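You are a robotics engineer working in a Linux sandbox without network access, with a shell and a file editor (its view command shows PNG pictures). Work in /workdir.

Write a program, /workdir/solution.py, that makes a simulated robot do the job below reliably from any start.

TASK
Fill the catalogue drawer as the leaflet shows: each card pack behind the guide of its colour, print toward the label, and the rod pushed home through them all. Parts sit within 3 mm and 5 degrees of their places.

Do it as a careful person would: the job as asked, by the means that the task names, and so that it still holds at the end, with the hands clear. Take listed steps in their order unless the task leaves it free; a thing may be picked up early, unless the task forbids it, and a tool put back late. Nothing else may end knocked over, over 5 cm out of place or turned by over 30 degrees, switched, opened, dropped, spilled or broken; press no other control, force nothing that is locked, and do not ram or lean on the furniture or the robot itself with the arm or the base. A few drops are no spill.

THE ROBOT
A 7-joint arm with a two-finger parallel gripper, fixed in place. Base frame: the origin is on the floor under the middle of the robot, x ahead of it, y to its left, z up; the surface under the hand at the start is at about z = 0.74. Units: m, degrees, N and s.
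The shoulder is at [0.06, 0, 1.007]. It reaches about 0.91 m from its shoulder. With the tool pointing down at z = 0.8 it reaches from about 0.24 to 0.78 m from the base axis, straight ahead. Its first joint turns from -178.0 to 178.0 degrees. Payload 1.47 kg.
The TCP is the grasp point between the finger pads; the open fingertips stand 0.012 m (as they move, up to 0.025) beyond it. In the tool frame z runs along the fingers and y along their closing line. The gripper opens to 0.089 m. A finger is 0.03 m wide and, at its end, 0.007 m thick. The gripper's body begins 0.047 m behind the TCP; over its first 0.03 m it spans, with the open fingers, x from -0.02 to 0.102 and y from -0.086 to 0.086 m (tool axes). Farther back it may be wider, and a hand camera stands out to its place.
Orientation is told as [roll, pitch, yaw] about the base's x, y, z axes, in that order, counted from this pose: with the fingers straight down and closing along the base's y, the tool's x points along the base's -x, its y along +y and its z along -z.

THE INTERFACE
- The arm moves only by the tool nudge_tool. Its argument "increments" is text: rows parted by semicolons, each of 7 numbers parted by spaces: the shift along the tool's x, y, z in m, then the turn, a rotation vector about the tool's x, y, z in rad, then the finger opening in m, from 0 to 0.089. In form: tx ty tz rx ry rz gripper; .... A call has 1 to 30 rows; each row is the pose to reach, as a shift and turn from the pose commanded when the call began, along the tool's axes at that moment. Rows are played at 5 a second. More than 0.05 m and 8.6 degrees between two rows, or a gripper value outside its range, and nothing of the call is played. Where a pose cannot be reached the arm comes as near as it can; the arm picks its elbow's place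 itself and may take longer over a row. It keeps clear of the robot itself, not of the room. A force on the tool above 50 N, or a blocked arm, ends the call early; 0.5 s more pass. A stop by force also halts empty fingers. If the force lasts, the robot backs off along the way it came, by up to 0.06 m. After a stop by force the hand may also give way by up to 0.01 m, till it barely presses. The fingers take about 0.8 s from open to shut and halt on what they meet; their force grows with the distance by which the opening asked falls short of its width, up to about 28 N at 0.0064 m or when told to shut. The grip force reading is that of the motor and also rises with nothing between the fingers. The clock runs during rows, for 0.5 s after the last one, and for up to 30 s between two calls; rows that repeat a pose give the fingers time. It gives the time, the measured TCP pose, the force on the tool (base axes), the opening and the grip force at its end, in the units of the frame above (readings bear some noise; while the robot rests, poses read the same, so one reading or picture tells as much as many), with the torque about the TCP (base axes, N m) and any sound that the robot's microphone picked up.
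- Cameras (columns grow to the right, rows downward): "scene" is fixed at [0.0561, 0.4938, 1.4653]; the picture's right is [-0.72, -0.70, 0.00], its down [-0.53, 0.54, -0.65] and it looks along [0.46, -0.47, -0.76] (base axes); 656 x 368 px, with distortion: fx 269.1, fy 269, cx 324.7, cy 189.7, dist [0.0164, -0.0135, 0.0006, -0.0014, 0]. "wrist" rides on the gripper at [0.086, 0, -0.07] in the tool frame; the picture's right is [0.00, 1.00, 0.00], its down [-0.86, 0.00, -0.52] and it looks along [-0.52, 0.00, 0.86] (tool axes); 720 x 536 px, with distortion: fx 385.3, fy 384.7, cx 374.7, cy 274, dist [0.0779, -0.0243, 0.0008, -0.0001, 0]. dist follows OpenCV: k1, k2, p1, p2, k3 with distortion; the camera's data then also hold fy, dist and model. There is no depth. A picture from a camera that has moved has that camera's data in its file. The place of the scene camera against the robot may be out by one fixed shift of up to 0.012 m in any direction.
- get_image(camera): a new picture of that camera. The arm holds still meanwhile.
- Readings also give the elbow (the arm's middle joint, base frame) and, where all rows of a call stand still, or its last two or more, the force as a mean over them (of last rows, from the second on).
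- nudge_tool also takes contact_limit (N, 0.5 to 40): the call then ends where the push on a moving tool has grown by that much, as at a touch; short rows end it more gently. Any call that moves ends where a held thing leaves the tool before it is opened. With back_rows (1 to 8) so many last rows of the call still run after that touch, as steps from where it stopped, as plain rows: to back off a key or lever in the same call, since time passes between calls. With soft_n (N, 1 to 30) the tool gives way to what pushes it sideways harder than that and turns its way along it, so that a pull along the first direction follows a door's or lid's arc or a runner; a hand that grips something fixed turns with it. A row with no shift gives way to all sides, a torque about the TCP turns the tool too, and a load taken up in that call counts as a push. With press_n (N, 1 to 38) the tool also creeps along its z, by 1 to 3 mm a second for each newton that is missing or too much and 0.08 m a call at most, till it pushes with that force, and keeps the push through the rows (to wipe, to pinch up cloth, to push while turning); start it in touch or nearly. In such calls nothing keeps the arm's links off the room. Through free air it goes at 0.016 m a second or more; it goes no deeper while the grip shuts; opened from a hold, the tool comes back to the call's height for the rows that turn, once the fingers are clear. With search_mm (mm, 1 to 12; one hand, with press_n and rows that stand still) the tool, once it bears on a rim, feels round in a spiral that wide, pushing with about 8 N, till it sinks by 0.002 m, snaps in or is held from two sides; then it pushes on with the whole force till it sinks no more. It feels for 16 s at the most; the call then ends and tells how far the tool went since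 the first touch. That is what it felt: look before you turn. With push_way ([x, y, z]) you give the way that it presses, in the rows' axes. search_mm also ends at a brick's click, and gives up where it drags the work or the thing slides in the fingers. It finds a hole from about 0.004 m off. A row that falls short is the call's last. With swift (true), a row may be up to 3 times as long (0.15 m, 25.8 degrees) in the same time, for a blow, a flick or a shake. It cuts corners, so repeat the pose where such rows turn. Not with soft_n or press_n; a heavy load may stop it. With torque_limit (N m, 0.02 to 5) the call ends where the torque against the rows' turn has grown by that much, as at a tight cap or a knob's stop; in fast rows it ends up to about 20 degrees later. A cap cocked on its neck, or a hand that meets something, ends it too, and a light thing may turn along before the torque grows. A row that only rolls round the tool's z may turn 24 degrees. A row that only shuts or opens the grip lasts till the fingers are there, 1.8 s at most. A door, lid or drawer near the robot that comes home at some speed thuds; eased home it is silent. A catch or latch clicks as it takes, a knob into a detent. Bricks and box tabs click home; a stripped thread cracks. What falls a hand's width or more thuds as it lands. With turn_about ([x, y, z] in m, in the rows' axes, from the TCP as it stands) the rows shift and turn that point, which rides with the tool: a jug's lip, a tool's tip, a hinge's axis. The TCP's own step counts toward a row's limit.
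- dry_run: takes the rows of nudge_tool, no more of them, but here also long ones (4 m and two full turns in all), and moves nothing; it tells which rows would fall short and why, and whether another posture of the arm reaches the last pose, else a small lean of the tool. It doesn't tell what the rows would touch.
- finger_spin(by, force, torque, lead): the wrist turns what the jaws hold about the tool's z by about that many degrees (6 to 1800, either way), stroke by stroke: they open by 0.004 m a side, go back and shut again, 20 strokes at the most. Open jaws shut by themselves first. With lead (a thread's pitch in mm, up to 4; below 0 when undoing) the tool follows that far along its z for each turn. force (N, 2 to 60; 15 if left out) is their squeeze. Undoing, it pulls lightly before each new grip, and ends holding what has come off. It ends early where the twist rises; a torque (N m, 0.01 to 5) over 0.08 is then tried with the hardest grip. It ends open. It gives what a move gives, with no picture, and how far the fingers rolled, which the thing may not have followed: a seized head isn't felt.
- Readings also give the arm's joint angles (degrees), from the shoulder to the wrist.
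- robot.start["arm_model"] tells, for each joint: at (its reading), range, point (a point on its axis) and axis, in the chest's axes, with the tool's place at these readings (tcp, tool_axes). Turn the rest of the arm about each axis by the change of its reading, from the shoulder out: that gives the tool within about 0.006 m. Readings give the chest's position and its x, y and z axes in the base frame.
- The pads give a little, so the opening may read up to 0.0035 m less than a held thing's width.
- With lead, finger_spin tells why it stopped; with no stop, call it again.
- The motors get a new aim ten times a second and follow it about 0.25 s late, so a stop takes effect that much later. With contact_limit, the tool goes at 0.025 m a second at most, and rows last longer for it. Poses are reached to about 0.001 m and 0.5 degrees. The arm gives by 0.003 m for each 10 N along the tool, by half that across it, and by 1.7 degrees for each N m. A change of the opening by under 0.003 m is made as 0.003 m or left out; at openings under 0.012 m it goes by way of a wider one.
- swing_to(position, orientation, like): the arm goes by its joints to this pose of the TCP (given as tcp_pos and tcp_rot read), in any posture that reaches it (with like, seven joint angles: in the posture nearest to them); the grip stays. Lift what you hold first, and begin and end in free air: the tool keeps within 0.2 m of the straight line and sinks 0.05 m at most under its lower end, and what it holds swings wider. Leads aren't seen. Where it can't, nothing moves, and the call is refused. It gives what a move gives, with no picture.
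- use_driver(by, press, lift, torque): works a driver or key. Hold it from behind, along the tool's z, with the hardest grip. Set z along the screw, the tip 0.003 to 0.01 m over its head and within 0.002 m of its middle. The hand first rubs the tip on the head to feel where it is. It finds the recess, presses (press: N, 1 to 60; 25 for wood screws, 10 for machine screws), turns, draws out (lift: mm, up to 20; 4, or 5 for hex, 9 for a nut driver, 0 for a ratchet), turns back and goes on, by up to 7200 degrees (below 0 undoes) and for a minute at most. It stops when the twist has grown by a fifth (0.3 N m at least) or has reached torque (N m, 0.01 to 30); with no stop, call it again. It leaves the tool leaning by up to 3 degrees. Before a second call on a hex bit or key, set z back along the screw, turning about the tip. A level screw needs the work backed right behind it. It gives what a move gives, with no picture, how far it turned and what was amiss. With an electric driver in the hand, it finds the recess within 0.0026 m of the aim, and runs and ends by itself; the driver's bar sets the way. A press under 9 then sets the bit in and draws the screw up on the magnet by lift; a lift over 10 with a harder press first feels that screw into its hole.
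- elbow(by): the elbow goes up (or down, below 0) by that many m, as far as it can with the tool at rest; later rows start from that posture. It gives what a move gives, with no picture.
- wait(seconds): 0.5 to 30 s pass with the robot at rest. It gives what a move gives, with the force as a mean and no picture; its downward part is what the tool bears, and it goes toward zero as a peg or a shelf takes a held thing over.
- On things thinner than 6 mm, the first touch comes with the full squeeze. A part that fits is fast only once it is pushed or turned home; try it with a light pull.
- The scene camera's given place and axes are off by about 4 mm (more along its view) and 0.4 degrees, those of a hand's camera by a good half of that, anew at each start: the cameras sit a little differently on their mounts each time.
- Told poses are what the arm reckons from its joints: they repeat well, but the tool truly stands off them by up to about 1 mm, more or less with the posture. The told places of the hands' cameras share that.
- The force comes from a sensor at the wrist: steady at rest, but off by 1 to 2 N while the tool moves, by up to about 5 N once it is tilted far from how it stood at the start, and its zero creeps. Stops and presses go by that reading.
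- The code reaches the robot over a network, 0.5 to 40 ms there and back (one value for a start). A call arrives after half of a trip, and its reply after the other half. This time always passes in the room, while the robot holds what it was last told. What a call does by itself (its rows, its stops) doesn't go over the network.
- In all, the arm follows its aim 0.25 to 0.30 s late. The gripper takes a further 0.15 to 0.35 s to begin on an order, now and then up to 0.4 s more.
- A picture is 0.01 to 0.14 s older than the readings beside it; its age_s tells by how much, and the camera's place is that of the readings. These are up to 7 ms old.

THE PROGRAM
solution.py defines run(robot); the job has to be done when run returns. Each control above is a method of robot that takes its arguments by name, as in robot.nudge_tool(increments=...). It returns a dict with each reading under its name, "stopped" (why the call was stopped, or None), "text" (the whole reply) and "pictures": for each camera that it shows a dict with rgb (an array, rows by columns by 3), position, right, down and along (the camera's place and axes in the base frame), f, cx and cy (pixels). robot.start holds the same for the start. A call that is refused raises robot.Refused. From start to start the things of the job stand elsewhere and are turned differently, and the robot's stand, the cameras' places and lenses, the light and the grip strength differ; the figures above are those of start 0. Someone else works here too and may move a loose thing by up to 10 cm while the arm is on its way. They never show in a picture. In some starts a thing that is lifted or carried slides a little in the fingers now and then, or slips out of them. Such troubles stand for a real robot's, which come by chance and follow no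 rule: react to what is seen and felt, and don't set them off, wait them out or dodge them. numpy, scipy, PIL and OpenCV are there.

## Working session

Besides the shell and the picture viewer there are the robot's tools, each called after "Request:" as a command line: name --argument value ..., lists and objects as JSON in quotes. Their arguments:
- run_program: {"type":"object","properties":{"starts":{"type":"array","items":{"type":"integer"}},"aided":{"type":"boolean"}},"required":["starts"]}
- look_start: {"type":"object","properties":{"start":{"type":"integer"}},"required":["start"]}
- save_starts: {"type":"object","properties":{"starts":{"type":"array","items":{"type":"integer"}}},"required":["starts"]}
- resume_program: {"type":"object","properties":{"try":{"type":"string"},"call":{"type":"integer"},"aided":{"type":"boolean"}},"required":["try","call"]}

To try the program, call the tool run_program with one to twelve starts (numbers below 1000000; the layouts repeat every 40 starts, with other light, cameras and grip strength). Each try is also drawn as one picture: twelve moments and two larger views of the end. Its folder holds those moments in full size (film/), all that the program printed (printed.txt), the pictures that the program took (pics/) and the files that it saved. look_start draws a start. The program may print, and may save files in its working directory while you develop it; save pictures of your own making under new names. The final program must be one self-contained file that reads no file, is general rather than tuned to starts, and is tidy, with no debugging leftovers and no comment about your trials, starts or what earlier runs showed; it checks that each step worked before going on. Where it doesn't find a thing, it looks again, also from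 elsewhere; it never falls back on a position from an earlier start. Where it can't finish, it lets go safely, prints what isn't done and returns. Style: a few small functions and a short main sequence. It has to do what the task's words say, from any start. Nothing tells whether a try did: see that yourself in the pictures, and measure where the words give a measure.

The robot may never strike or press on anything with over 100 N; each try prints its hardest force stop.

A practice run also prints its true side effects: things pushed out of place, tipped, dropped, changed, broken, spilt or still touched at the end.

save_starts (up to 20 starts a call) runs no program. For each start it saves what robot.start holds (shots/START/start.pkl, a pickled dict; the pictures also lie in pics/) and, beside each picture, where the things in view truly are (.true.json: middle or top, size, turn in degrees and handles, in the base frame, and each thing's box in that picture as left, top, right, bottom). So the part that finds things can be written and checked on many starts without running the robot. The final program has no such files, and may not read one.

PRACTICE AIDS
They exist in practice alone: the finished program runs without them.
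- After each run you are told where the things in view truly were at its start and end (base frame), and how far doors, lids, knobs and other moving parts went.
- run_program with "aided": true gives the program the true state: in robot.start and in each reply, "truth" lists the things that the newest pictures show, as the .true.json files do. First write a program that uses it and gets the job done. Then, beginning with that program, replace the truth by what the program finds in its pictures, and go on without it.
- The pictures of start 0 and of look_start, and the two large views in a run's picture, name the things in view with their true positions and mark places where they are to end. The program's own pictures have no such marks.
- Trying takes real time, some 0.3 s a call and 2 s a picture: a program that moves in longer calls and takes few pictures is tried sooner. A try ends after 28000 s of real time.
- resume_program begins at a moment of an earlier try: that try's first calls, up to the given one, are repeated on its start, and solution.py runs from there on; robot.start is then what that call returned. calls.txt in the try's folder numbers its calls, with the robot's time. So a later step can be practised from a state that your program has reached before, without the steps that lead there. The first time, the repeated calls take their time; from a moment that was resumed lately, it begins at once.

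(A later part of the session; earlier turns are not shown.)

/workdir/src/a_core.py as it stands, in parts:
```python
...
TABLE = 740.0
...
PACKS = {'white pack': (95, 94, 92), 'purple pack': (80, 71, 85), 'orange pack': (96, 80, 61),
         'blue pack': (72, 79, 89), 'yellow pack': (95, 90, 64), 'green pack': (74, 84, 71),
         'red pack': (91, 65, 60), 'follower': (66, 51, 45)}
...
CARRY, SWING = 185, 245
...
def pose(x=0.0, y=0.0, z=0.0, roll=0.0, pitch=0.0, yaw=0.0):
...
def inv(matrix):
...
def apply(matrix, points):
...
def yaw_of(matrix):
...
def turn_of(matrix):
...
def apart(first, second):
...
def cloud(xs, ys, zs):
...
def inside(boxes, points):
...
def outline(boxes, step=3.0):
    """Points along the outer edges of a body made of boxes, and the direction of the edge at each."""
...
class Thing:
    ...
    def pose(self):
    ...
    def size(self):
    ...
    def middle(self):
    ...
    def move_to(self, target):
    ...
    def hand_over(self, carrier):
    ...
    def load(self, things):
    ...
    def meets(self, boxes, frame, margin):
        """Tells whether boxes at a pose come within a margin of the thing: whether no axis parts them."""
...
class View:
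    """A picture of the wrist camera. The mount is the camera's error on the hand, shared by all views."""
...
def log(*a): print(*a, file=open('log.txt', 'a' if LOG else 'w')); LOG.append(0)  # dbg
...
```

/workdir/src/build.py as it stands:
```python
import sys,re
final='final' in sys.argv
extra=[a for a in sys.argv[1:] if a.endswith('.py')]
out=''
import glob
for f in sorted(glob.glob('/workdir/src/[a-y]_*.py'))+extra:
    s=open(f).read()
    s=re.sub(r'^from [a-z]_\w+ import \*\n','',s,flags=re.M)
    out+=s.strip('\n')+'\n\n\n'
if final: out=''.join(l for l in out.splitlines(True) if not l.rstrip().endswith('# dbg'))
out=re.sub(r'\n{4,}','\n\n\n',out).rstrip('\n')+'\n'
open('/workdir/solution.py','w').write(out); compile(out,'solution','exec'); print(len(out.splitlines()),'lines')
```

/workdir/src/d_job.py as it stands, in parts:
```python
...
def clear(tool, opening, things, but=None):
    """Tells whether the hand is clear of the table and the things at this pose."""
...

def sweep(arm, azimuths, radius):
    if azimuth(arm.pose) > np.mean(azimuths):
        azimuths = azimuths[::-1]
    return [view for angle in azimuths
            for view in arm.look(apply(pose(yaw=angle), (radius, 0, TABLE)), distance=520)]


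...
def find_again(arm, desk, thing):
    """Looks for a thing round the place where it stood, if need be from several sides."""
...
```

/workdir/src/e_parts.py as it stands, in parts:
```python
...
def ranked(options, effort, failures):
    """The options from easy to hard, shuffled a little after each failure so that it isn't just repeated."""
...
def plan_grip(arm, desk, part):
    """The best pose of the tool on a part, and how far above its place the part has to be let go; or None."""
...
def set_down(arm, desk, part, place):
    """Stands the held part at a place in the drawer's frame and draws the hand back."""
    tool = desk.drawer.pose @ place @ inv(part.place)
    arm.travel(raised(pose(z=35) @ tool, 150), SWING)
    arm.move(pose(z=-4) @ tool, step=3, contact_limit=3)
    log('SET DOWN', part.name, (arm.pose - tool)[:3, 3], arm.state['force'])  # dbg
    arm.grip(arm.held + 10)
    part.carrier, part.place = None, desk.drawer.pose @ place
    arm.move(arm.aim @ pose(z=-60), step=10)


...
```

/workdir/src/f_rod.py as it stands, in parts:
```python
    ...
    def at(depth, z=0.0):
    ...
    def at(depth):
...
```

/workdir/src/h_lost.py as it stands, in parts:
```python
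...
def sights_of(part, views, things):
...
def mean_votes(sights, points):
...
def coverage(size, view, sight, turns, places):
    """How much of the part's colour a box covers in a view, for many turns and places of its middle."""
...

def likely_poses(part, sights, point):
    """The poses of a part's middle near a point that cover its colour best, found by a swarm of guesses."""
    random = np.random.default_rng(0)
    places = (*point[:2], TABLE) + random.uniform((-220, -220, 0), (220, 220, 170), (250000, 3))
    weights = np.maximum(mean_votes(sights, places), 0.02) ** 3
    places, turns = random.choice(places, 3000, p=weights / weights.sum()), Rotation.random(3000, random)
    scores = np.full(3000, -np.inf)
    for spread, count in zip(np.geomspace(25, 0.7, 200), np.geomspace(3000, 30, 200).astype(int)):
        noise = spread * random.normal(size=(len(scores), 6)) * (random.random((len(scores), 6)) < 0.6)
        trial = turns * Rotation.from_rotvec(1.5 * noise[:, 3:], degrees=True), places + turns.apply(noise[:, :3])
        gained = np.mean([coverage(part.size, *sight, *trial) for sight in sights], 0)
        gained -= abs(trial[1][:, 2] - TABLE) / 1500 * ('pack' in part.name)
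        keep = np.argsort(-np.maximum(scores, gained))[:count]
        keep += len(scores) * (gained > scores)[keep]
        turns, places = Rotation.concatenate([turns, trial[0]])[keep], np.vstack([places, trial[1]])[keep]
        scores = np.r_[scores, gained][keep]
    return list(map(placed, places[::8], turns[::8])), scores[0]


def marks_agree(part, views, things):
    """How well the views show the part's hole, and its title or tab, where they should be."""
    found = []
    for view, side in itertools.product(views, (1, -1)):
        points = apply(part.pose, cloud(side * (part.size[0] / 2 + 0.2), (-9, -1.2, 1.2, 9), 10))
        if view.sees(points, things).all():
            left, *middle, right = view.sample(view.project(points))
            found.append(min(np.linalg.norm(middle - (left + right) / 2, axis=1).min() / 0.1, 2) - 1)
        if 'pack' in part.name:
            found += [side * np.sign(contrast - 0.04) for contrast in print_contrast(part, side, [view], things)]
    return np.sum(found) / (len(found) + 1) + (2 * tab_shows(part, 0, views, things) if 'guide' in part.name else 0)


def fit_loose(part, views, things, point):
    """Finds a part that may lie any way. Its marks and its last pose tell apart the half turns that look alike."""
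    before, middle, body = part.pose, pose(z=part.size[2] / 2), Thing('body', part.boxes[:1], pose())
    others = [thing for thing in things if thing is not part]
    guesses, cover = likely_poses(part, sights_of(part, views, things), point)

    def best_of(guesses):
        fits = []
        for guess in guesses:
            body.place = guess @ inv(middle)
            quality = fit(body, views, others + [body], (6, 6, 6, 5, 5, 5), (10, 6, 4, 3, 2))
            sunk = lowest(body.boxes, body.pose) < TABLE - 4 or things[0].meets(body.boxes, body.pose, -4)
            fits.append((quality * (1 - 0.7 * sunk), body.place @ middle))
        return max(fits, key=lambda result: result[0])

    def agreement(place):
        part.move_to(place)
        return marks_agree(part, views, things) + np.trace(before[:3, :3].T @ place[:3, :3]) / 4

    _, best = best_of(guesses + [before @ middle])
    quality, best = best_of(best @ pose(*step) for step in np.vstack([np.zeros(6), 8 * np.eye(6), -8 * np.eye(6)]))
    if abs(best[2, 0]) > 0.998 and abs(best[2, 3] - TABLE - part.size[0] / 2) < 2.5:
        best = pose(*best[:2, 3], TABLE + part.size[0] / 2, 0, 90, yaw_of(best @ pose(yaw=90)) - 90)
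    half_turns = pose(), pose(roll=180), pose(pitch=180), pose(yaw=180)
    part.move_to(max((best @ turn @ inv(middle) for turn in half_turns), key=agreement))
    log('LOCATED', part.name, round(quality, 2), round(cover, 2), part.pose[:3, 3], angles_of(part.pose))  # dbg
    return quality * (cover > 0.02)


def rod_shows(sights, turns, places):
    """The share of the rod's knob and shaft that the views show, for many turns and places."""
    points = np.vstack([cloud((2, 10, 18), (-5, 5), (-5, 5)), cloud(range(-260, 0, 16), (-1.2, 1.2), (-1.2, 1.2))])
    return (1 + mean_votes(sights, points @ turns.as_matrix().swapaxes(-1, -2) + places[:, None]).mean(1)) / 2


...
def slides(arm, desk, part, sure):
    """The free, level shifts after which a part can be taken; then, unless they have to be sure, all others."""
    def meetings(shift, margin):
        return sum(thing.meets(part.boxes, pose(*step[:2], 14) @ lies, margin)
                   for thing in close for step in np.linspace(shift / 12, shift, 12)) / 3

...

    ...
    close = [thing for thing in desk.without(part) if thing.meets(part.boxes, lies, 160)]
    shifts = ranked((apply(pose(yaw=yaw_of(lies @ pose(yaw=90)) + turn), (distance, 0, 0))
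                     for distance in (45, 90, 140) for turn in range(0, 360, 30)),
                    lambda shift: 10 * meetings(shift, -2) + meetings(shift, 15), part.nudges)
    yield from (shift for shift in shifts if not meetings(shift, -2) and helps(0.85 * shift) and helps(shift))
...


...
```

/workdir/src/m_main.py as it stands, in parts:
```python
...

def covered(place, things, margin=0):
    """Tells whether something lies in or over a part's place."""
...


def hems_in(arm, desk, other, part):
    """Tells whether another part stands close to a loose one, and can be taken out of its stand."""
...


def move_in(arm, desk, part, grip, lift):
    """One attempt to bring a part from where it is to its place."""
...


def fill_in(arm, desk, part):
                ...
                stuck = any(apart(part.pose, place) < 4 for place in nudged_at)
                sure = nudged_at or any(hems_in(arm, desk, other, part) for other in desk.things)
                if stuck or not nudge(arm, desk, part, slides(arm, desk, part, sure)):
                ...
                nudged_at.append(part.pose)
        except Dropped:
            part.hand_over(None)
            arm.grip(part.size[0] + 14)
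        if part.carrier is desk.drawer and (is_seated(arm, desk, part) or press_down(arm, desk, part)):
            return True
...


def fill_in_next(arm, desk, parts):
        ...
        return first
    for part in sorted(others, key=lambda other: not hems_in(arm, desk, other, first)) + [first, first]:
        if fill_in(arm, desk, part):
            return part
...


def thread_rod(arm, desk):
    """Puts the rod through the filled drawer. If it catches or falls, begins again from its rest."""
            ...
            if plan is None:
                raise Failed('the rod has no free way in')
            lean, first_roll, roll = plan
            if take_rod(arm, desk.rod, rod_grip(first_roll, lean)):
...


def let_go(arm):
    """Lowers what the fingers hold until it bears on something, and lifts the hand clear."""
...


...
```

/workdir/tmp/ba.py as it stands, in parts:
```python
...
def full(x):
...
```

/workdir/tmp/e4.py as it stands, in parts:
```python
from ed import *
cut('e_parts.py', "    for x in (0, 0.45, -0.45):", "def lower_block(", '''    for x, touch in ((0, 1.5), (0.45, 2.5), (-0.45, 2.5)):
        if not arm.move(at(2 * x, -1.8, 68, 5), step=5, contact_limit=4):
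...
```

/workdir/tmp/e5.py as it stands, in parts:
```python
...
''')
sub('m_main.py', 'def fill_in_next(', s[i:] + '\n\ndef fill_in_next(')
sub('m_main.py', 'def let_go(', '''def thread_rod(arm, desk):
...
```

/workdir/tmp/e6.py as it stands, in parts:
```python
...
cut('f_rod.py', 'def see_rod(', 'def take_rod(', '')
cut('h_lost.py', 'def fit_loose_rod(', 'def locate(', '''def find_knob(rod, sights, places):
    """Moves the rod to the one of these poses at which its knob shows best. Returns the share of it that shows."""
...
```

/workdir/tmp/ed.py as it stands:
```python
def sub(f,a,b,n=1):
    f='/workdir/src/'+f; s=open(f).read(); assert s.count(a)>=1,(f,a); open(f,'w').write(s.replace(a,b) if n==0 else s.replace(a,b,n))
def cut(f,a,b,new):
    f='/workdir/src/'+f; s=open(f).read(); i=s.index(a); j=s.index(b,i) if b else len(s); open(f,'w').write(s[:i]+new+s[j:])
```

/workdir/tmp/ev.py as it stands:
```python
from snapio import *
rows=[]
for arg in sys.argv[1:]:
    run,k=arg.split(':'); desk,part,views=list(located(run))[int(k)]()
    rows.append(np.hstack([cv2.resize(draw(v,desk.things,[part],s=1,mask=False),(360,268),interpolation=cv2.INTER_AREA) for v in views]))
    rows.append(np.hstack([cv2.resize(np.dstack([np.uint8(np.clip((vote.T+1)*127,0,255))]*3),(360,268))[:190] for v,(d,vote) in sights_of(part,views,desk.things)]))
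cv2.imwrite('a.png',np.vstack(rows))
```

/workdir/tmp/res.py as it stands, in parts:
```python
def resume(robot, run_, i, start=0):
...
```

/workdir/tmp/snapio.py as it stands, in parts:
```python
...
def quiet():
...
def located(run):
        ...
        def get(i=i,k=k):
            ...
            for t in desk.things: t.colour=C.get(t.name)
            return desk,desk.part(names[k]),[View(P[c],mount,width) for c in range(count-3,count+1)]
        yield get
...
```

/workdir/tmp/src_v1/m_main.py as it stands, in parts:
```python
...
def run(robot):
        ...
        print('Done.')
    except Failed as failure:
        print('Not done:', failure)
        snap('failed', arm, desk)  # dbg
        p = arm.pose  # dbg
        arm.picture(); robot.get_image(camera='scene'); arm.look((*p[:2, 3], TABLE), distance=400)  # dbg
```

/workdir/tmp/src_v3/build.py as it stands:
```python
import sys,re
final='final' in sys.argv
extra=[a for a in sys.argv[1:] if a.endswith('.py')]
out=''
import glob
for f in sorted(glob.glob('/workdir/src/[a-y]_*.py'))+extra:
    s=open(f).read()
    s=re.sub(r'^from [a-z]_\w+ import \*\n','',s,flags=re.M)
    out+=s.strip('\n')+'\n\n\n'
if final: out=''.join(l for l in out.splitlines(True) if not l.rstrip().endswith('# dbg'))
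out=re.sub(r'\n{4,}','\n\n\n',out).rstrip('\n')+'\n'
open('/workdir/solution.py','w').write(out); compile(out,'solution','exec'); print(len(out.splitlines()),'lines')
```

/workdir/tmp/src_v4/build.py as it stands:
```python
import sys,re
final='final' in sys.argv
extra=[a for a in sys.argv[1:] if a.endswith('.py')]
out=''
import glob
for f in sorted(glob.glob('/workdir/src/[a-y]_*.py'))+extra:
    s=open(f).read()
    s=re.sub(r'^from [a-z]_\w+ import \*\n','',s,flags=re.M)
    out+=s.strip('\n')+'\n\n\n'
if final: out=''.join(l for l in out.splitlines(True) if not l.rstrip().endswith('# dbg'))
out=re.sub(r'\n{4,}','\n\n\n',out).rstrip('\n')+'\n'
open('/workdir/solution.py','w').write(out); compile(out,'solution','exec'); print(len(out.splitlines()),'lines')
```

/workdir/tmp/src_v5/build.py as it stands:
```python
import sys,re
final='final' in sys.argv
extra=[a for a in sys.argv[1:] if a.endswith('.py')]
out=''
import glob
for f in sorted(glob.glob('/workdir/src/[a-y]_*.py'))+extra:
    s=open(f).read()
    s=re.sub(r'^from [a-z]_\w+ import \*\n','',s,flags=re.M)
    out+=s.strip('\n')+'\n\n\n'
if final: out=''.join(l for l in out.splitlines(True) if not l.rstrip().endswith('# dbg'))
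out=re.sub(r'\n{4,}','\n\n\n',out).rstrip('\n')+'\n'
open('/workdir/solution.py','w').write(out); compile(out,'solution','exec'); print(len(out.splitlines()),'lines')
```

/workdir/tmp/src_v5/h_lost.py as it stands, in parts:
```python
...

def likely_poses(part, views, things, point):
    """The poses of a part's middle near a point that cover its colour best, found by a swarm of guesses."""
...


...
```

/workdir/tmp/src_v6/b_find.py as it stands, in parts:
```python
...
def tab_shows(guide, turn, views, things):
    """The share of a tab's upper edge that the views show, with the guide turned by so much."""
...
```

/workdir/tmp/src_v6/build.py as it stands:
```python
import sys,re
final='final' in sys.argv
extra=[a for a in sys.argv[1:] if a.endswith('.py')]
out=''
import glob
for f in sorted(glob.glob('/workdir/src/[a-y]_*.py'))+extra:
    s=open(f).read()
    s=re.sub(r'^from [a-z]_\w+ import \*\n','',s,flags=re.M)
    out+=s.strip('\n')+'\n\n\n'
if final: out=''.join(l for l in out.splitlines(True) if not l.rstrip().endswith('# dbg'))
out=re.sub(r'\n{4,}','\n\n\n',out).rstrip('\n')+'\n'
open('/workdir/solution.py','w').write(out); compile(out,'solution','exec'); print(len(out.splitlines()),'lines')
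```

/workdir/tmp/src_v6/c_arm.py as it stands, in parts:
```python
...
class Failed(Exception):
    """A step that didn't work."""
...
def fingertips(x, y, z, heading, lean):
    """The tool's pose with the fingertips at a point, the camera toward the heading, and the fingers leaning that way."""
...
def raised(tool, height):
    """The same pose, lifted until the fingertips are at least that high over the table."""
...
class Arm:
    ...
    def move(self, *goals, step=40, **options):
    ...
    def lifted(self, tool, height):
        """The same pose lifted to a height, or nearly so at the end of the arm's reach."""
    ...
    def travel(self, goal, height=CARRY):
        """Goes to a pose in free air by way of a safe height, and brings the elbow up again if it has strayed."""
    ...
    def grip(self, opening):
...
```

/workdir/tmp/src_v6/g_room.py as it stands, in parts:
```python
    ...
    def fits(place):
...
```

View /workdir/tmp/a.png

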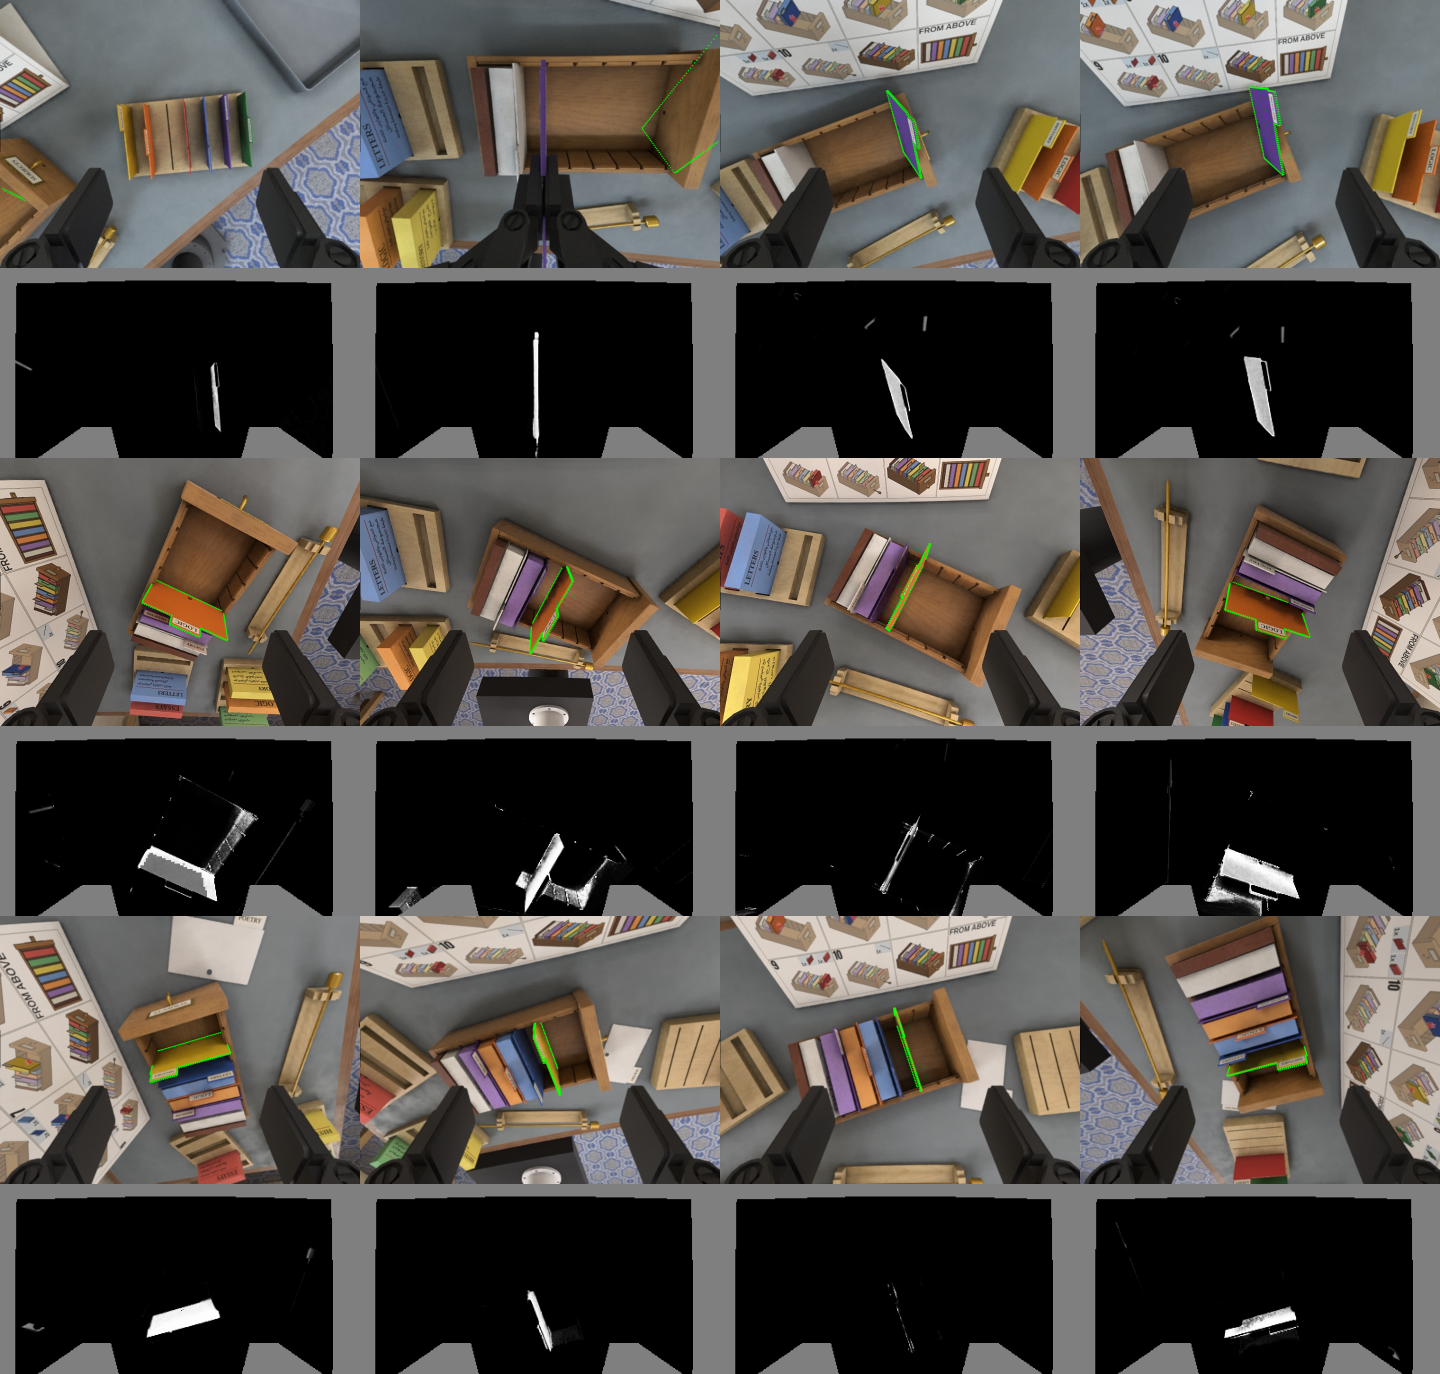

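```bash
cd /workdir/src && PYTHONPATH=/workdir/tmp python - <<'E'
from ed import *
f='h_lost.py'
cut(f,'def likely_poses','def marks_agree','''def spread_out(points, turns, places):
    return points @ turns.as_matrix().swapaxes(-1, -2) + places[..., None, :]


def sunk(part, things, turns, places):
    """The share of a part that would lie inside the table, the drawer or a pack, for turns and places of its middle."""
    points = spread_out(cloud(0, (-0.46, -0.15, 0.15, 0.46), (-0.46, 0, 0.46)) * part.size, turns, places)
    within = [inside(np.add(thing.boxes[:5], 3 * (2.5, -2.5)), apply(inv(thing.pose), points))
              for thing in things if thing is not part and thing.name in ('drawer', *PACKS)]
    return np.any([points[..., 2] < TABLE - 3, *within], 0).mean(-1)


def likely_poses(part, views, things, point):
    """The poses of a part's middle near a point that cover its colour best, found by a swarm of guesses."""
    sights, random = sights_of(part, views, things), np.random.default_rng(0)
    places = (*point[:2], TABLE) + random.uniform((-220, -220, 0), (220, 220, 170), (250000, 3))
    weights = np.maximum(mean_votes(sights, places), 0.02) ** 3
    places, turns = random.choice(places, 3000, p=weights / weights.sum()), Rotation.random(3000, random)
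    scores = np.full(3000, -np.inf)
    for spread, count in zip(np.geomspace(25, 0.7, 200), np.geomspace(3000, 30, 200).astype(int)):
        noise = random.normal(size=(len(scores), 6)) * (random.random((len(scores), 6)) < 0.6)
        noise *= spread * np.exp(random.uniform(-1.5, 0.3, (len(scores), 1)))
        trial = turns * Rotation.from_rotvec(1.5 * noise[:, 3:], degrees=True), places + turns.apply(noise[:, :3])
        gained = np.mean([coverage(part.size, *sight, *trial) for sight in sights], 0)
        gained -= 0.3 * sunk(part, things, *trial) + abs(trial[1][:, 2] - TABLE) / 1500 * ('pack' in part.name)
        keep = np.argsort(-np.maximum(scores, gained))[:count]
        keep += len(scores) * (gained > scores)[keep]
        turns, places = Rotation.concatenate([turns, trial[0]])[keep], np.vstack([places, trial[1]])[keep]
        scores = np.r_[scores, gained][keep]
    return list(map(placed, places[::8], turns[::8])), scores[0]


''')
sub(f,'likely_poses(part, sights_of(part, views, things), point)','likely_poses(part, views, things, point)')
cut(f,'            sunk = lowest','        return max(fits','''            place = body.place @ middle
            fits.append((quality * 0.1 ** sunk(part, things, turn_of(place), place[:3, 3]), place))
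''')
sub(f,"mean_votes(sights, points @ turns.as_matrix().swapaxes(-1, -2) + places[:, None])","mean_votes(sights, spread_out(points, turns, places))")
E
cd ../tmp; python - <<'E'
s=open('snapio.py').read()
s=s.replace("            return desk,desk.part(names[k]),[View(P[c],mount,width) for c in range(count-3,count+1)]","""            V=[View(P[c],mount,width) for c in range(count-3,count+1)]; at=lambda v:v.told[:3,3]+v.told[:3,2]*340
            return desk,desk.part(names[k]),[v for v in V if np.linalg.norm(at(v)-at(V[-1]))<25]""")
open('snapio.py','w').write(s)
E
cat > t64.py <<'E'
import os; os.environ['OMP_NUM_THREADS']='1'; os.environ['OPENBLAS_NUM_THREADS']='1'
from snapio import *
quiet(); cv2.setNumThreads(1)
from multiprocessing import Pool
def one(s):
    run,k,name,q0,pen=s
    desk,part,views=list(located(run))[k](); ref=part.pose
    v=views[-1]; point=v.pose[:3,3]+v.pose[:3,2]*340
    part.move_to(pose(z=400)@ref); t=time.time()
    q=fit_loose(part,views,desk.things,point)
    return ref,part.pose,q,q0,time.time()-t
if __name__=='__main__':
    S=pickle.load(open('set.pkl','rb'))
    if len(sys.argv)>1: S=[s for s in S if f'{s[0][9:]}:{s[1]}' in sys.argv[1:]]
    with Pool(2) as p: Rs=p.map(one,S,1)
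    mid=pose(z=37.5); print(len(S))
    for k,r in zip(S,Rs):
        d=inv(r[0]@mid)@r[1]@mid
        if np.linalg.norm(d[:3,3])>5 or np.diag(d)[:3].min()<0.99 or r[2]<0.6 or len(sys.argv)>1: print(k[0][1:3],k[0][9:],k[1],r[0][:3,3].round(),r[3],r[1][:3,3].round(),round(r[2],2),np.diag(d)[:3].round(1))
E
python t64.py
```

```text
136
37 18 8 [641.  66. 808.] 0.46 [625.  39. 788.] 0.75 [ 1. -0. -0.]
37 18 9 [636.  55. 773.] 0.26 [625.  38. 788.] 0.74 [0.9 0.9 0.9]
37 18 10 [571.  41. 770.] 0.39 [625.  39. 788.] 0.79 [-1.   0.4 -0.4]
37 18 11 [627.  56. 779.] 0.33 [625.  39. 788.] 0.76 [1.  0.9 1. ]
39 233 0 [ 520. -354.  749.] 0.41 [ 520. -355.  750.] 0.41 [1. 1. 1.]
39 233 5 [ 516. -400.  777.] 0.75 [ 524. -393.  768.] 0.81 [ 1. -0. -0.]
39 233 14 [ 536. -381.  791.] 0.55 [ 536. -381.  790.] 0.57 [1. 1. 1.]
40 209 0 [ 513. -106.  740.] 0.6 [ 513. -103.  755.] 0.67 [1. 1. 1.]
40 209 1 [ 512. -110.  741.] 0.63 [ 513. -105.  750.] 0.69 [1. 1. 1.]
40 217 0 [ 570. -130.  732.] 0.7 [ 498. -220.  741.] 0.89 [0.1 0.1 1. ]
40 217 1 [ 566. -129.  732.] 0.66 [ 498. -220.  741.] 0.92 [0.1 0.1 1. ]
40 217 2 [ 556. -130.  730.] 0.7 [ 498. -220.  741.] 0.91 [0.1 0.1 1. ]
40 217 4 [ 556. -123.  731.] 0.84 [ 498. -220.  741.] 0.92 [0.1 0.1 1. ]
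40 217 5 [ 563. -126.  732.] 0.68 [ 498. -220.  741.] 0.93 [0.1 0.1 1. ]
40 217 9 [ 555. -130.  738.] 0.68 [ 499. -220.  741.] 0.93 [0.1 0.1 1. ]
40 217 10 [ 557. -132.  732.] 0.7 [ 498. -220.  741.] 0.93 [0.1 0.1 1. ]
40 217 11 [627. -59. 738.] 0.72 [623. -57. 753.] 0.72 [1. 1. 1.]
40 217 12 [ 587. -127.  746.] 0.79 [ 592. -126.  737.] 0.79 [1. 1. 1.]
40 217 13 [628. -54. 817.] 0.82 [622. -58. 827.] 0.65 [1. 1. 1.]
40 217 14 [ 579. -124.  735.] 0.81 [ 587. -127.  753.] 0.6 [1. 1. 1.]
40 225 16 [ 580. -226.  820.] 0.6 [ 579. -234.  851.] 0.39 [1. 1. 1.]
40 230 1 [ 585. -104.  746.] 0.64 [ 587. -133.  784.] 0.71 [1. 1. 1.]
40 230 13 [ 582. -102.  737.] 0.73 [ 590. -155.  790.] 0.44 [0.9 0.9 1. ]
40 230 14 [583. -99. 739.] 0.71 [ 587. -134.  783.] 0.67 [1. 1. 1.]
40 235 9 [ 489. -102.  755.] 0.74 [495. -99. 755.] 0.79 [1. 1. 1.]
```

```bash
cd /workdir && grep -B8 -A6 "AGAIN drawer 0.87" runs/039_start236/log.txt | cut -c1-140; python - <<'E'
import glob,re
for f in sorted(glob.glob('runs/0[2-4]*/log.txt')):
    L=open(f).read().splitlines()
    for i,l in enumerate(L):
        m=re.match(r'AGAIN ([a-z ]+) ([\d.]+) \[\s*(\S+)\s+(\S+)\s*\] (\S+)',l)
        if m and float(m[2])>0.5 and abs(float(m[3]))+abs(float(m[4]))>15: print(f[5:-8],i,l[6:],'|',L[i-1][:30].strip())
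E
```

```text
colours 0.1634723389690651 ['rod', 'green guide', 'purple guide', 'blue guide', 'red guide', 'white guide', 'orange guide', 'yellow guide', 
print 0.02 0.073
print 0.006 0.103
leaflet [728.  60.] -90.00000000000001
  swing True [32.2, -16.1, -22.3, 133.0, -12.0, 34.3, 9.9] [  8.7 -13.6   0.  131.9  -0.9  33.6   1.7]
   drawer 0.83 [-0.4 -0.1] -0.0
drag drawer drawer [0.4 0.1] 4 [180.   0. 180.]
   dragged [0.2, 0.3, 0.0] [-0.03, 0.03, 0.0]
AGAIN drawer 0.87 [-59.3 -57.6] 0.8
   drawer 0.79 [-0.3 -0.5] 0.0
drag drawer drawer [60.8 57.3] 3 [180.   0. 180.]
   dragged [-1.0, 0.0, -4.6] [-0.09, 0.26, 0.01]
AGAIN drawer 0.78 [0.4 0.1] 0.0
   pack stand 0.71 [ 0.  -0.6] 0.0
   part 0.81
020_start134 18 drawer 0.73 [41.4 41.8] 2.5 | dragged [-0.3, -0.5, 0.0] [
020_start159 21 drawer 0.76 [-7.7 30.8] 20.9 | stop  [ 0.6 -3.  13.1] [0.5,
023_start20 45 drawer 0.82 [-22.   -2.1] -3.9 | drawer 0.38 [ 7.9 -1.3] -0.
031_start34 275 pack stand 0.68 [-15.4   0.3] -0.1 | pack stand 0.34 [-0.6 -0. ]
033_start3 17 drawer 0.8 [-28.4  10.3] -0.7 | stop row 17: the force on th
035_start201 17 drawer 0.83 [ 44.9 -47.7] -2.5 | dragged [0.0, 0.4, -0.2] [-
039_start233 106 guide stand 0.67 [-27.5 -11.7] -2.5 | guide stand 0.15 [ 5.4 -0.8
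039_start233 158 guide stand 0.71 [-13.  -10.7] 4.0 | guide stand 0.19 [-5.2 -0.5
039_start236 19 drawer 0.87 [-59.3 -57.6] 0.8 | dragged [0.2, 0.3, 0.0] [-0
040_start209 225 guide stand 0.58 [20.   1.2] -3.0 | guide stand 0.22 [0.2 1. ]
040_start232 197 guide stand 0.68 [14.8  2.1] -2.1 | guide stand 0.2 [-1.5  1.9]
```

```bash
cd /workdir && tmp/sum.sh 040 70 225 235 232 | grep -v "^FORCED\|^PRESSED\|^$" | sed 's/ |  gripped[^|]*//; s/GRIP \[[^]]*\] \[[^]]*\]/G/g' | cut -c1-200
```

```text
== 225
DROPPED [469 -299 950] 165 | LOC 0.87 0.52 [477 -260 741] [115 90 0.]
WAIT white guide | G | LOC 0.87 0.52 [477 -260 741] [115 90 0.]
WAIT white guide | G
DROPPED [536 -64 949] 357 | LOC 0.76 0.54 [524 -96 797] [-21 -63 -83] | REGRASP 75 [-151 -31 -33] [-90 -12 180] | G| down -1 | LOC 0.73 0.24 [579 -225 819] [-90 -13 90] | G | LOC 0.86 0.52 [476 -260 7
WAIT white guide | G | LOC 0.87 0.52 [477 -260 741] [115 90 0.]
WAIT white guide | G | LOC 0.86 0.52 [477 -260 741] [115 90 0.]
WAIT white guide | G |  beside -2 | LOC 0.85 0.52 [477 -260 741] [115 90 0.]
WAIT white guide | G
DROPPED [541 -127 914] 919 | LOC 0.71 0.16 [517 -129 783] [-25 -0 -88] | G | LOC 0.85 0.52 [477 -260 741] [115 90 0.]
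WAIT white guide | G | LOC 0.87 0.52 [477 -260 741] [115 90 0.]
WAIT white guide | G
DROPPED [543 -159 896] 1174.4 | LOC 0.71 0.12 [539 -161 755] [0.9 -0 -88] | LOC 0.86 0.51 [477 -260 741] [115 90 0.]
NUDGE white guide [460 -294 742] [-40 19 0.] [-180 0. -118] | LOC 0.81 0.5 [444 -245 741] [116 90 0.]
NUDGE white guide [428 -278 742] [-139 -9 0.] [-180 0. -118] | LOC 0.81 0.51 [325 -256 741] [116 90 0.] | LOC 0.75 0.65 [325 -256 741] [116 90 0.] | REGRASP 75 [180 15 -26] [90 12 0.] | G| down 0.8 | 
DROPPED [540 -192 950] 1609.9 | LOC 0.77 0.53 [495 -347 741] [-94 -90 0.] | LOC 0.79 0.68 [495 -347 741] [-94 -90 0.]
NUDGE green guide [498 -310 742] [-139 11 0.] [180 0. -80] | LOC 0.79 0.53 [374 -340 741] [-94 -90 0.] | LOC 0.7 0.69 [374 -340 741] [-94 -90 0.] | REGRASP 75 [180 -45 -4] [-90 -12 180] | G| down -1 |
DROPPED [546 -224 923] 1994.3 | LOC 0.57 0.11 [519 -230 786] [-27 -6 -87] | G
== 235
CAUGHT white guide 39 | down 23 | LOC 0.82 0.31 [518 -98 785] [27 12 -111] | G
DROPPED stopped in row 4: [538 -115 1008.7] 247 | LOC 0.79 0.36 [532 -109 789] [32 13 -114] | G
DROPPED [519 -183 950] 362 | LOC 0.77 0.26 [497 -288 766] [-0 -25 -131] | LOC 0.77 0.29 [497 -288 767] [0.1 -26 -131] | G
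DROPPED [550 17 913] 504 | LOC 0.87 0.17 [546 18 792] [-4 0.3 -114] | G
DROPPED [538 -12 914] 623 | LOC 0.82 0.12 [517 -4 783] [-25 0.2 -114] | G
DROPPED [521 -41 950] 735 | LOC 0.87 0.15 [535 -51 783] [25 -8 -115] | G
DROPPED stopped in row 7: [519 -36 1008.6] 779 heard: thud | LOC 0.91 0.48 [533 -73 791] [34 -51 -126]
NUDGE yellow guide [530 -42 811] [35 -28 0.] [180 0. -7] | LOC 0.91 0.52 [534 -77 793] [35 -56 -124]
WAIT yellow guide
WAIT yellow pack
WAIT green guide
WAIT green pack | G
DROPPED [500 -101 905] 947 | LOC 0.74 0.03 [488 -102 755] [0.7 1 -114] | LOC 0.88 0.47 [534 -77 793] [34 -56 -123]
NUDGE yellow guide [530 -44 811] [37 -25 0.] [180 0. -8] | LOC 0.91 0.56 [535 -79 794] [35 -57 -121]
WAIT yellow guide
WAIT yellow pack
WAIT green guide
WAIT green pack
WAIT red pack | LOC 0.89 0.55 [535 -79 794] [36 -58 -123]
NUDGE yellow guide [530 -46 810] [38 -23 0.] [180 0. -8] | LOC 0.92 0.54 [538 -79 793] [38 -55 -122]
WAIT yellow guide | LOC 0.92 0.54 [538 -79 793] [38 -55 -122]
NUDGE yellow guide [531 -47 810] [45 0.3 0.] [180 0. -8] | LOC 0.89 0.46 [546 -77 789] [48 -48 -124] | REGRASP 2 [131 -2 -31] [90 12 0.] | G | down 33 | LOC 0.9 0.29 [526 -107 818] [89 16 -119] | G
DROPPED stopped in row 4: [382 255 849] 1475.9 | LOC 0.97 0.39 [382 255 745] [-0 -0 -90] | G
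DROPPED [494 -182 950] 1554.7 | LOC 0.92 0.6 [465 -259 762] [101 -75 148] | REGRASP 75 [176 30 -21] [90 12 0.] | G
DROPPED stopped in row 4: [530 -240 817] 1620.8 | LOC 0.94 0.58 [466 -260 762] [100 -74 149] | REGRASP 75 [176 30 -22] [90 12 0.] | G| down 24 | LOC 0.63 0.11 [517 -106 818] [84 12 -116] | G
== 232
DROPPED stopped in row 11: [658 -4 950] 304 | LOC 0.8 0.6 [636 -54 787] [-50 -52 -55] | REGRASP 75 [-156 -13 -27] [-90 -12 180] | G| down 1 | LOC 0.76 0.25 [718 -125 820] [-90 -12 99] | G
DROPPED [671 -67 950] 663 | LOC 0.84 0.19 [687 -63 784] [25 1 -79] | G
DROPPED [601 -322 950] 773 | LOC 0.88 0.4 [569 -424 767] [0.4 -47 -103] | G
AGAIN guide stand 0.68 [14 2] -2
DROPPED [686 -129 923] 904 | LOC 0.78 0.06 [658 -133 785] [-26 0.6 -79] | G
```

```bash
cd /workdir/src && PYTHONPATH=/workdir/tmp python - <<'E'
from ed import *
sub('e_parts.py','''    arm.travel(raised(pose(z=35) @ tool, 150), SWING)
    arm.move(pose(z=-4) @ tool, step=3, contact_limit=3)
''','''    arm.travel(arm.lifted(pose(z=35) @ tool, SWING), SWING)
    arm.move(pose(z=-4) @ tool, step=3, contact_limit=3)
''')
cut('m_main.py','def hems_in','def move_in','''def hems_in(arm, desk, other, part, margin):
    """Tells whether another part stands close to a loose one, and can be taken out of its stand."""
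    return other.carrier in desk.stands and other.meets(part.boxes, part.pose, margin) and \\
        not covered(other.pose, [part], -3) and plan_grip(arm, desk, other) is not None


''')
sub('m_main.py','hems_in(arm, desk, other, part) for','hems_in(arm, desk, other, part, 25) for')
sub('m_main.py','''    for part in sorted(others, key=lambda other: not hems_in(arm, desk, other, first)) + [first, first]:
''','''    others.sort(key=lambda other: apart(other.pose, first.pose) if hems_in(arm, desk, other, first, 90) else np.inf)
    for part in others + [first, first]:
''')
sub('m_main.py','''        except Dropped:
            part.hand_over(None)
            arm.grip(part.size[0] + 14)
''','''        except Failed as failure:
            log('FAILED', failure)  # dbg
            if part.carrier is arm:
                part.hand_over(None)
            let_go(arm, part.size[0] + 14)
''')
sub('m_main.py','''        except Dropped:
            desk.rod.hand_over(None)
            arm.grip(20)
''','''        except Failed as failure:
            log('FAILED', failure)  # dbg
            if desk.rod.carrier is desk.drawer:
                raise
            desk.rod.hand_over(None)
            let_go(arm, 20)
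''')
cut('m_main.py','def let_go','def run','')
sub('m_main.py','def covered','''def let_go(arm, opening=0):
    """Lowers what the fingers hold until it bears on something, opens them, and lifts the hand clear."""
    with contextlib.suppress(Dropped):
        if arm.held:
            arm.move(pose(z=TABLE + 20 - arm.aim[2, 3]) @ arm.aim, step=5, contact_limit=3)
    arm.grip(min(max(arm.width + 10, opening), 89))
    arm.move(arm.lifted(arm.aim, SWING), step=15)


def covered''')
sub('m_main.py','''                raise Failed('the rod has no free way in')
''','''                push_aside(arm, desk)
                continue
''')
open('g_room.py','a').write('''

def push_aside(arm, desk):
    """Pushes the emptied stand that is nearest to the rod's way a little farther from it."""
    drawer, corners = desk.drawer.pose, []
    for stand in desk.stands:
        frame = inv(drawer) @ stand.pose
        side = np.sign(frame[1, 3])
        corners += [(side * y, side, x, stand) for x, y, _ in apply(frame, outline(stand.boxes)[0]) if 190 < x < 470]
    if not corners:
        raise Failed('the rod has no free way in')
    distance, side, x, stand = min(corners, key=lambda corner: corner[0])
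    start, end = (drawer @ fingertips(x, side * (distance + y), 10, 0, -10) for y in (-22, 3))
    log('PUSH ASIDE', stand.name, distance, x)  # dbg
    if distance > 45 or not clear(start, 0, desk.things):
        raise Failed('the rod has no free way in')
    arm.opening = 0
    arm.travel(raised(start, 60))
    if arm.move(start, step=5, contact_limit=4):
        arm.move(end, step=3, contact_limit=12)
    arm.move(start, raised(start, 130), step=10)
    find_again(arm, desk, stand)
''')
E
cd ../tmp; cat > t66.py <<'E'
from snapio import *
quiet(); T=[];F=[]
for run,k,name,q0,pen in pickle.load(open('set.pkl','rb')):
    if 'guide' not in name or q0<0.55: continue
    desk,part,views=list(located(run))[k]()
    (F if run=='040_start217' or (run=='040_start230' and pen) else T).append((round(tab_shows(part,0,views,desk.things),2),run[9:],k))
print([tuple(map(str,t)) for t in sorted(T)[:8]]); print([float(f[0]) for f in F])
E
python t66.py
```

```text
[('0.0', '228', '4'), ('0.18', '209', '1'), ('0.21', '225', '16'), ('0.24', '209', '0'), ('0.27', '225', '17'), ('0.29', '233', '5'), ('0.31', '233', '7'), ('0.37', '225', '19')]
[0.25, 0.4, 0.24, 0.33, 0.46, 0.43, 0.41, 0.39, 0.13, 0.0, 0.0, 0.67, 0.82, 0.06]
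```

```bash
cd /workdir && tmp/sum.sh 040 70 228 | grep -v "^FORCED\|^PRESSED\|^$" | sed 's/ |  gripped[^|]*//' | cut -c1-400; cd tmp; python ev.py 040_start228:4 ; python t64.py 228:4
```

```text
== 228
DROPPED [586 78 949] 141 | LOC 0.74 0.52 [559 50 791] [-37 -48 -69] | GRIP [0. -50 64] [180 -20 90]
DROPPED [534 -219 949] 259 | LOC 0.8 0.56 [519 -323 767] [0.7 -72 -69]
NUDGE purple guide [506 -289 779] [130 50 0.] [180 0. -31] | LOC 0.76 0.57 [519 -322 767] [-2 -75 -66]
WAIT purple guide | GRIP [0. -38 39] [180 0. 90] |  corner True 0.45 1 | LOC 0.87 0.55 [520 -322 767] [176 -89 114]
NUDGE purple guide [506 -287 767] [-84 -31 0.] [180 0. -31] | LOC 0.88 0.54 [465 -343 768] [-163 -87 94]
NUDGE purple guide [452 -308 768] [-42 -16 0.] [180 0. -36] | LOC 0.85 0.53 [463 -343 767] [178 -88 113]
WAIT purple guide | GRIP [0. 0. 39] [180 0. 90]
DROPPED [618 -44 914] 674 | LOC 0.86 0.23 [595 -50 783] [-25 -2 -77] | GRIP [0. 0. 39] [180 -10 90] | LOC 0.85 0.54 [464 -343 768] [-174 -88 105]
NUDGE purple guide [450 -308 768] [-109 87 0.] [180 0. -36] | LOC 0.81 0.3 [383 -274 779] [-178 -66 111] | LOC 0.89 0.43 [383 -274 780] [-178 -66 111] | REGRASP 75 [-153 26 -144] [-90 -12 180] | GRIP [-5 -21 37] [90 0. -120]| down 1 | LOC 0.66 0.16 [664 -100 820] [-90 -13 103] | GRIP [0. -38 39] [180 -40 90]
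CAUGHT red guide 49 | down 15 | LOC 0.75 0.14 [658 -95 788] [29 13 -78] | GRIP [0. 38 48] [180 0. 90]
1
40 228 4 [ 466. -343.  768.] 0.88 [ 467. -345.  767.] 0.99 [1. 1. 1.]
```

View /workdir/tmp/a.png

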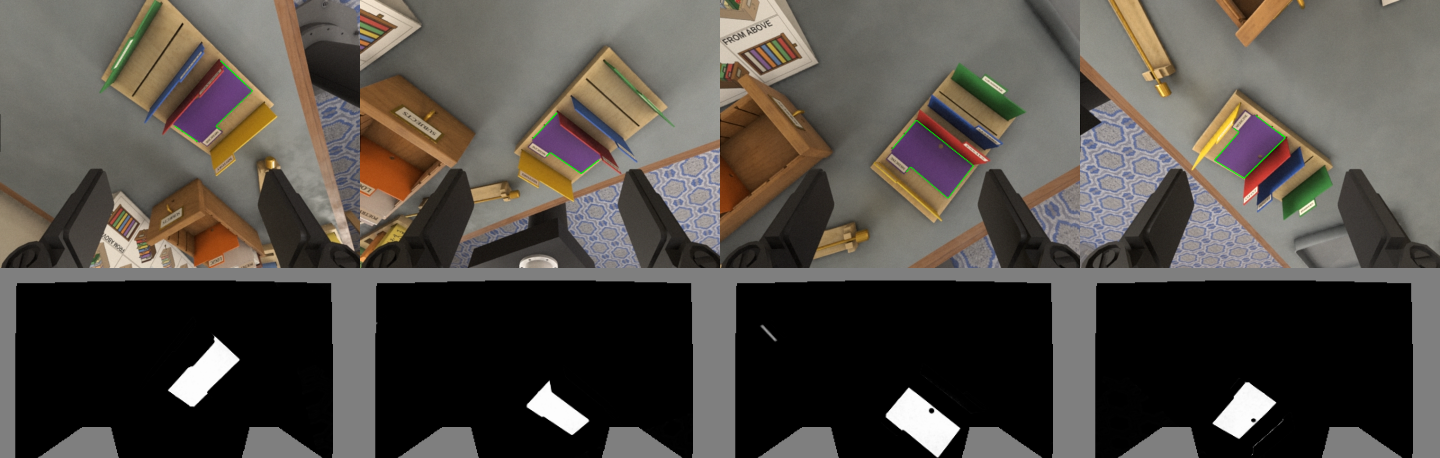

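```bash
cd /workdir/src && PYTHONPATH=/workdir/tmp python - <<'E'
from ed import *
sub('d_job.py','''

def sweep(''','''
    def depth_on_table(self, point):
        """How far a point lies within the area that the things span, which is sure to be table."""
        corners = np.vstack([apply(thing.pose, outline(thing.boxes[:1])[0])
                             for thing in (self.drawer, self.rest, self.leaflet, *self.stands)])
        return cv2.pointPolygonTest(cv2.convexHull(np.float32(corners[:, :2])), point[:2].tolist(), True)


def sweep(''')
sub('h_lost.py','''    shifts = ranked((apply(pose(yaw=yaw_of(lies @ pose(yaw=90)) + turn), (distance, 0, 0))
                     for distance in (45, 90, 140) for turn in range(0, 360, 30)),
''','''    shifts = (apply(pose(yaw=yaw_of(lies @ pose(yaw=90)) + turn), (distance, 0, 0))
              for distance in (45, 90, 140) for turn in range(0, 360, 30))
    limit = min(desk.depth_on_table(part.middle), 10)
    shifts = ranked([shift for shift in shifts if desk.depth_on_table(part.middle + shift) > limit],
''')
E
cat ../tmp/res.py; tail -12 ../runs/040_start209/calls.txt; ls ../tmp/x*.py; cat ../tmp/x9.py
```

```text
def resume(robot, run_, i, start=0):
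    import pickle
    if 'arm_model' not in robot.start:
        robot.start['arm_model'] = pickle.load(open(f'/workdir/shots/{start}/start.pkl', 'rb'))['arm_model']
    arm = Arm(robot)
    tag, count, mount, tool, aim, width, L = pickle.load(open(f'/workdir/runs/{run_}/snaps.pkl', 'rb'))[i]
    desk = Desk(); desk.things.append(desk.leaflet)
    for t, (n, b, p, c, f) in zip(desk.things, L): t.name, t.boxes, t.faint, t.carrier, t.place = n, b, f, None, p
    for t, (n, b, p, c, f) in zip(desk.things, L):
        if c is not None: t.carrier = desk.things[c] if isinstance(c, int) else Thing('hand', [], tool); t.move_to(p)
    import os
    col = pickle.load(open(f'/workdir/runs/{run_}/colours.pkl', 'rb')) if os.path.exists(f'/workdir/runs/{run_}/colours.pkl') else {k: np.array(v) * 0.009 for k, v in PACKS.items()}
    for t in desk.things: t.colour = col.get(t.name)
    arm.mount[:] = mount; arm.count = 0
    print('resumed', tag, np.abs(tool - arm.pose)[:3, 3])
    if width < 60: arm.opening = 0
    return arm, desk
614 1151.5 s nudge_tool
615 1151.6 s get_image
616 1155.8 s nudge_tool
617 1157.1 s swing_to
618 1158.0 s nudge_tool
619 1158.0 s get_image
620 1161.1 s nudge_tool
621 1162.1 s nudge_tool
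622 1162.1 s get_image
623 1162.6 s get_image
624 1162.7 s get_image
625 1164.5 s nudge_tool
../tmp/x1.py
../tmp/x10.py
../tmp/x11.py
../tmp/x12.py
../tmp/x2.py
../tmp/x3.py
../tmp/x4.py
../tmp/x5.py
../tmp/x6.py
../tmp/x7.py
../tmp/x8.py
../tmp/x9.py
def run(robot):
    arm, desk = resume(robot, '035_start210', 15, 10)
    part = desk.part('purple guide')
    for share, z in ((1, 37), (0.6, 37), (0, 37)):
        n = part.pose[:3, 0] * np.sign(part.pose[2, 0])
        point = apply(part.pose, (0, 0, z)) + n
        tool = fingertips(0, 0, 0, azimuth(part.pose), 0)
        axis = np.cross((0, 0, 1), n); turn = np.eye(4); turn[:3, :3] = Rotation.from_rotvec(share * axis / np.linalg.norm(axis) * np.arccos(n[2])).as_matrix()
        tool = pose(*point) @ turn @ tool
        shift = -25 * desk.drawer.pose[:3, 0]
        print(share, 'reach', arm.reaches(tool), arm.reaches(raised(tool, 160)), 'clear', clear(pose(z=4) @ tool, 0, desk.without(part)))
        arm.opening = 0
        arm.travel(pose(z=25) @ tool, 150)
        arm.move(pose(z=-12) @ tool, step=3, contact_limit=2)
        arm.move(pose(*shift) @ arm.aim, step=2, press_n=4)
        print(arm.state['force'], (arm.pose - tool)[:3, 3])
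        arm.aim = arm.pose
        arm.move(pose(z=40) @ arm.aim, step=10)
        before = apply(inv(desk.drawer.pose) @ part.pose, (0, 0, 37))
        locate(arm, desk, part)
        print('moved', before, apply(inv(desk.drawer.pose) @ part.pose, (0, 0, 37)) - before)
```

```bash
cd /workdir/src && cat > ../tmp/x13.py <<'E'
def run(robot):
    arm, desk = resume(robot, '040_start209', -1, 9)
    try:
        thread_rod(arm, desk); print('home')
    except Failed as f:
        print(f)
    let_go(arm)
E
python build.py ../tmp/res.py ../tmp/x13.py
```

```text
1659 lines
```

Request:
resume_program --try "040_start209" --call 622

```text
start 209: the program ran to its end; ended at 1260 s after 50 calls; force stops 0; side effects: none; picture: runs/041_start209/film.png
truly, at the start (base frame, m): catalogue drawer middle [0.601, 0.037, 0.787], turned -114.0 degrees; guide card middle [0.408, -0.344, 0.793], turned -107.0 degrees; card pack middle [0.584, 0.369, 0.783], turned -77.0 degrees; guide card middle [0.377, -0.448, 0.793], turned -107.0 degrees; card pack middle [0.379, 0.416, 0.783], turned -81.0 degrees; guide card middle [0.439, -0.241, 0.793], turned -107.0 degrees; card pack middle [0.405, 0.251, 0.783], turned -81.0 degrees; guide card middle [0.398, -0.379, 0.793], turned -107.0 degrees; card pack middle [0.597, 0.315, 0.783], turned -77.0 degrees; guide card middle [0.429, -0.275, 0.793], turned -107.0 degrees; card pack middle [0.396, 0.306, 0.783], turned -81.0 degrees; guide card middle [0.388, -0.413, 0.793], turned -107.0 degrees; card pack middle [0.572, 0.424, 0.783], turned -77.0 degrees; guide card middle [0.419, -0.31, 0.793], turned -107.0 degrees; card pack middle [0.388, 0.361, 0.783], turned -81.0 degrees; follower block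 middle [0.609, 0.26, 0.785], turned -77.0 degrees
truly, at the end (base frame, m): catalogue drawer middle [0.601, 0.041, 0.787], turned -103.0 degrees; guide card middle [0.407, -0.346, 0.793], turned -106.0 degrees; card pack middle [0.582, -0.043, 0.791], turned -103.0 degrees; guide card middle [0.39, -0.39, 0.767], turned -23.0 degrees; card pack middle [0.589, -0.012, 0.791], turned -104.0 degrees; guide card middle [0.592, 0.004, 0.801], turned -103.0 degrees; card pack middle [0.595, 0.019, 0.791], turned -103.0 degrees; guide card middle [0.6, 0.035, 0.801], turned -103.0 degrees; card pack middle [0.604, 0.052, 0.791], turned -103.0 degrees; guide card middle [0.607, 0.067, 0.801], turned -103.0 degrees; card pack middle [0.609, 0.082, 0.791], turned -103.0 degrees; guide card middle [0.615, 0.098, 0.801], turned -103.0 degrees; card pack middle [0.618, 0.113, 0.791], turned -103.0 degrees; guide card middle [0.621, 0.129, 0.801], turned -103.0 degrees; card pack middle [0.624, 0.144, 0.791], turned -103.0 degrees; follower block middle [0.629, 0.163, 0.793], turned -103.0 degrees
resumed failed [0.4 0.5 0.1]
home
```

```bash
cd /workdir && cat runs/041*/log.txt | grep -v swing | cut -c1-130
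```

```text
   drawer 0.65 [ 0.9 -0.2] 0.1
   rod rest 0.7 [-0.5  0.5] 0.1
rod seen 0.94 [-2.   0.5 32. ] t 1172.1
rod plan None
PUSH ASIDE guide stand 11.989384276263948 282.67846055039956
AGAIN guide stand 0.54 [-19.8  -1.3] 3.4
AGAIN guide stand 0.78 [-17.3  -1.3] 3.4
   drawer 0.61 [-0.1 -0. ] -0.1
   rod rest 0.66 [0.4 0. ] -0.0
rod seen 0.93 [-2.   0.5 32. ] t 1203.6
rod plan (0, 0, 0)
   gripped 4.9 26.7 [0.3, -0.4, 1.1]
   rod in [-24.1   0.1  23.3] [0.0, -0.5, 0.7] [0.07, -0.02, 0.0]
   pushed 273.5 [0.7, -3.0, 1.1]
```

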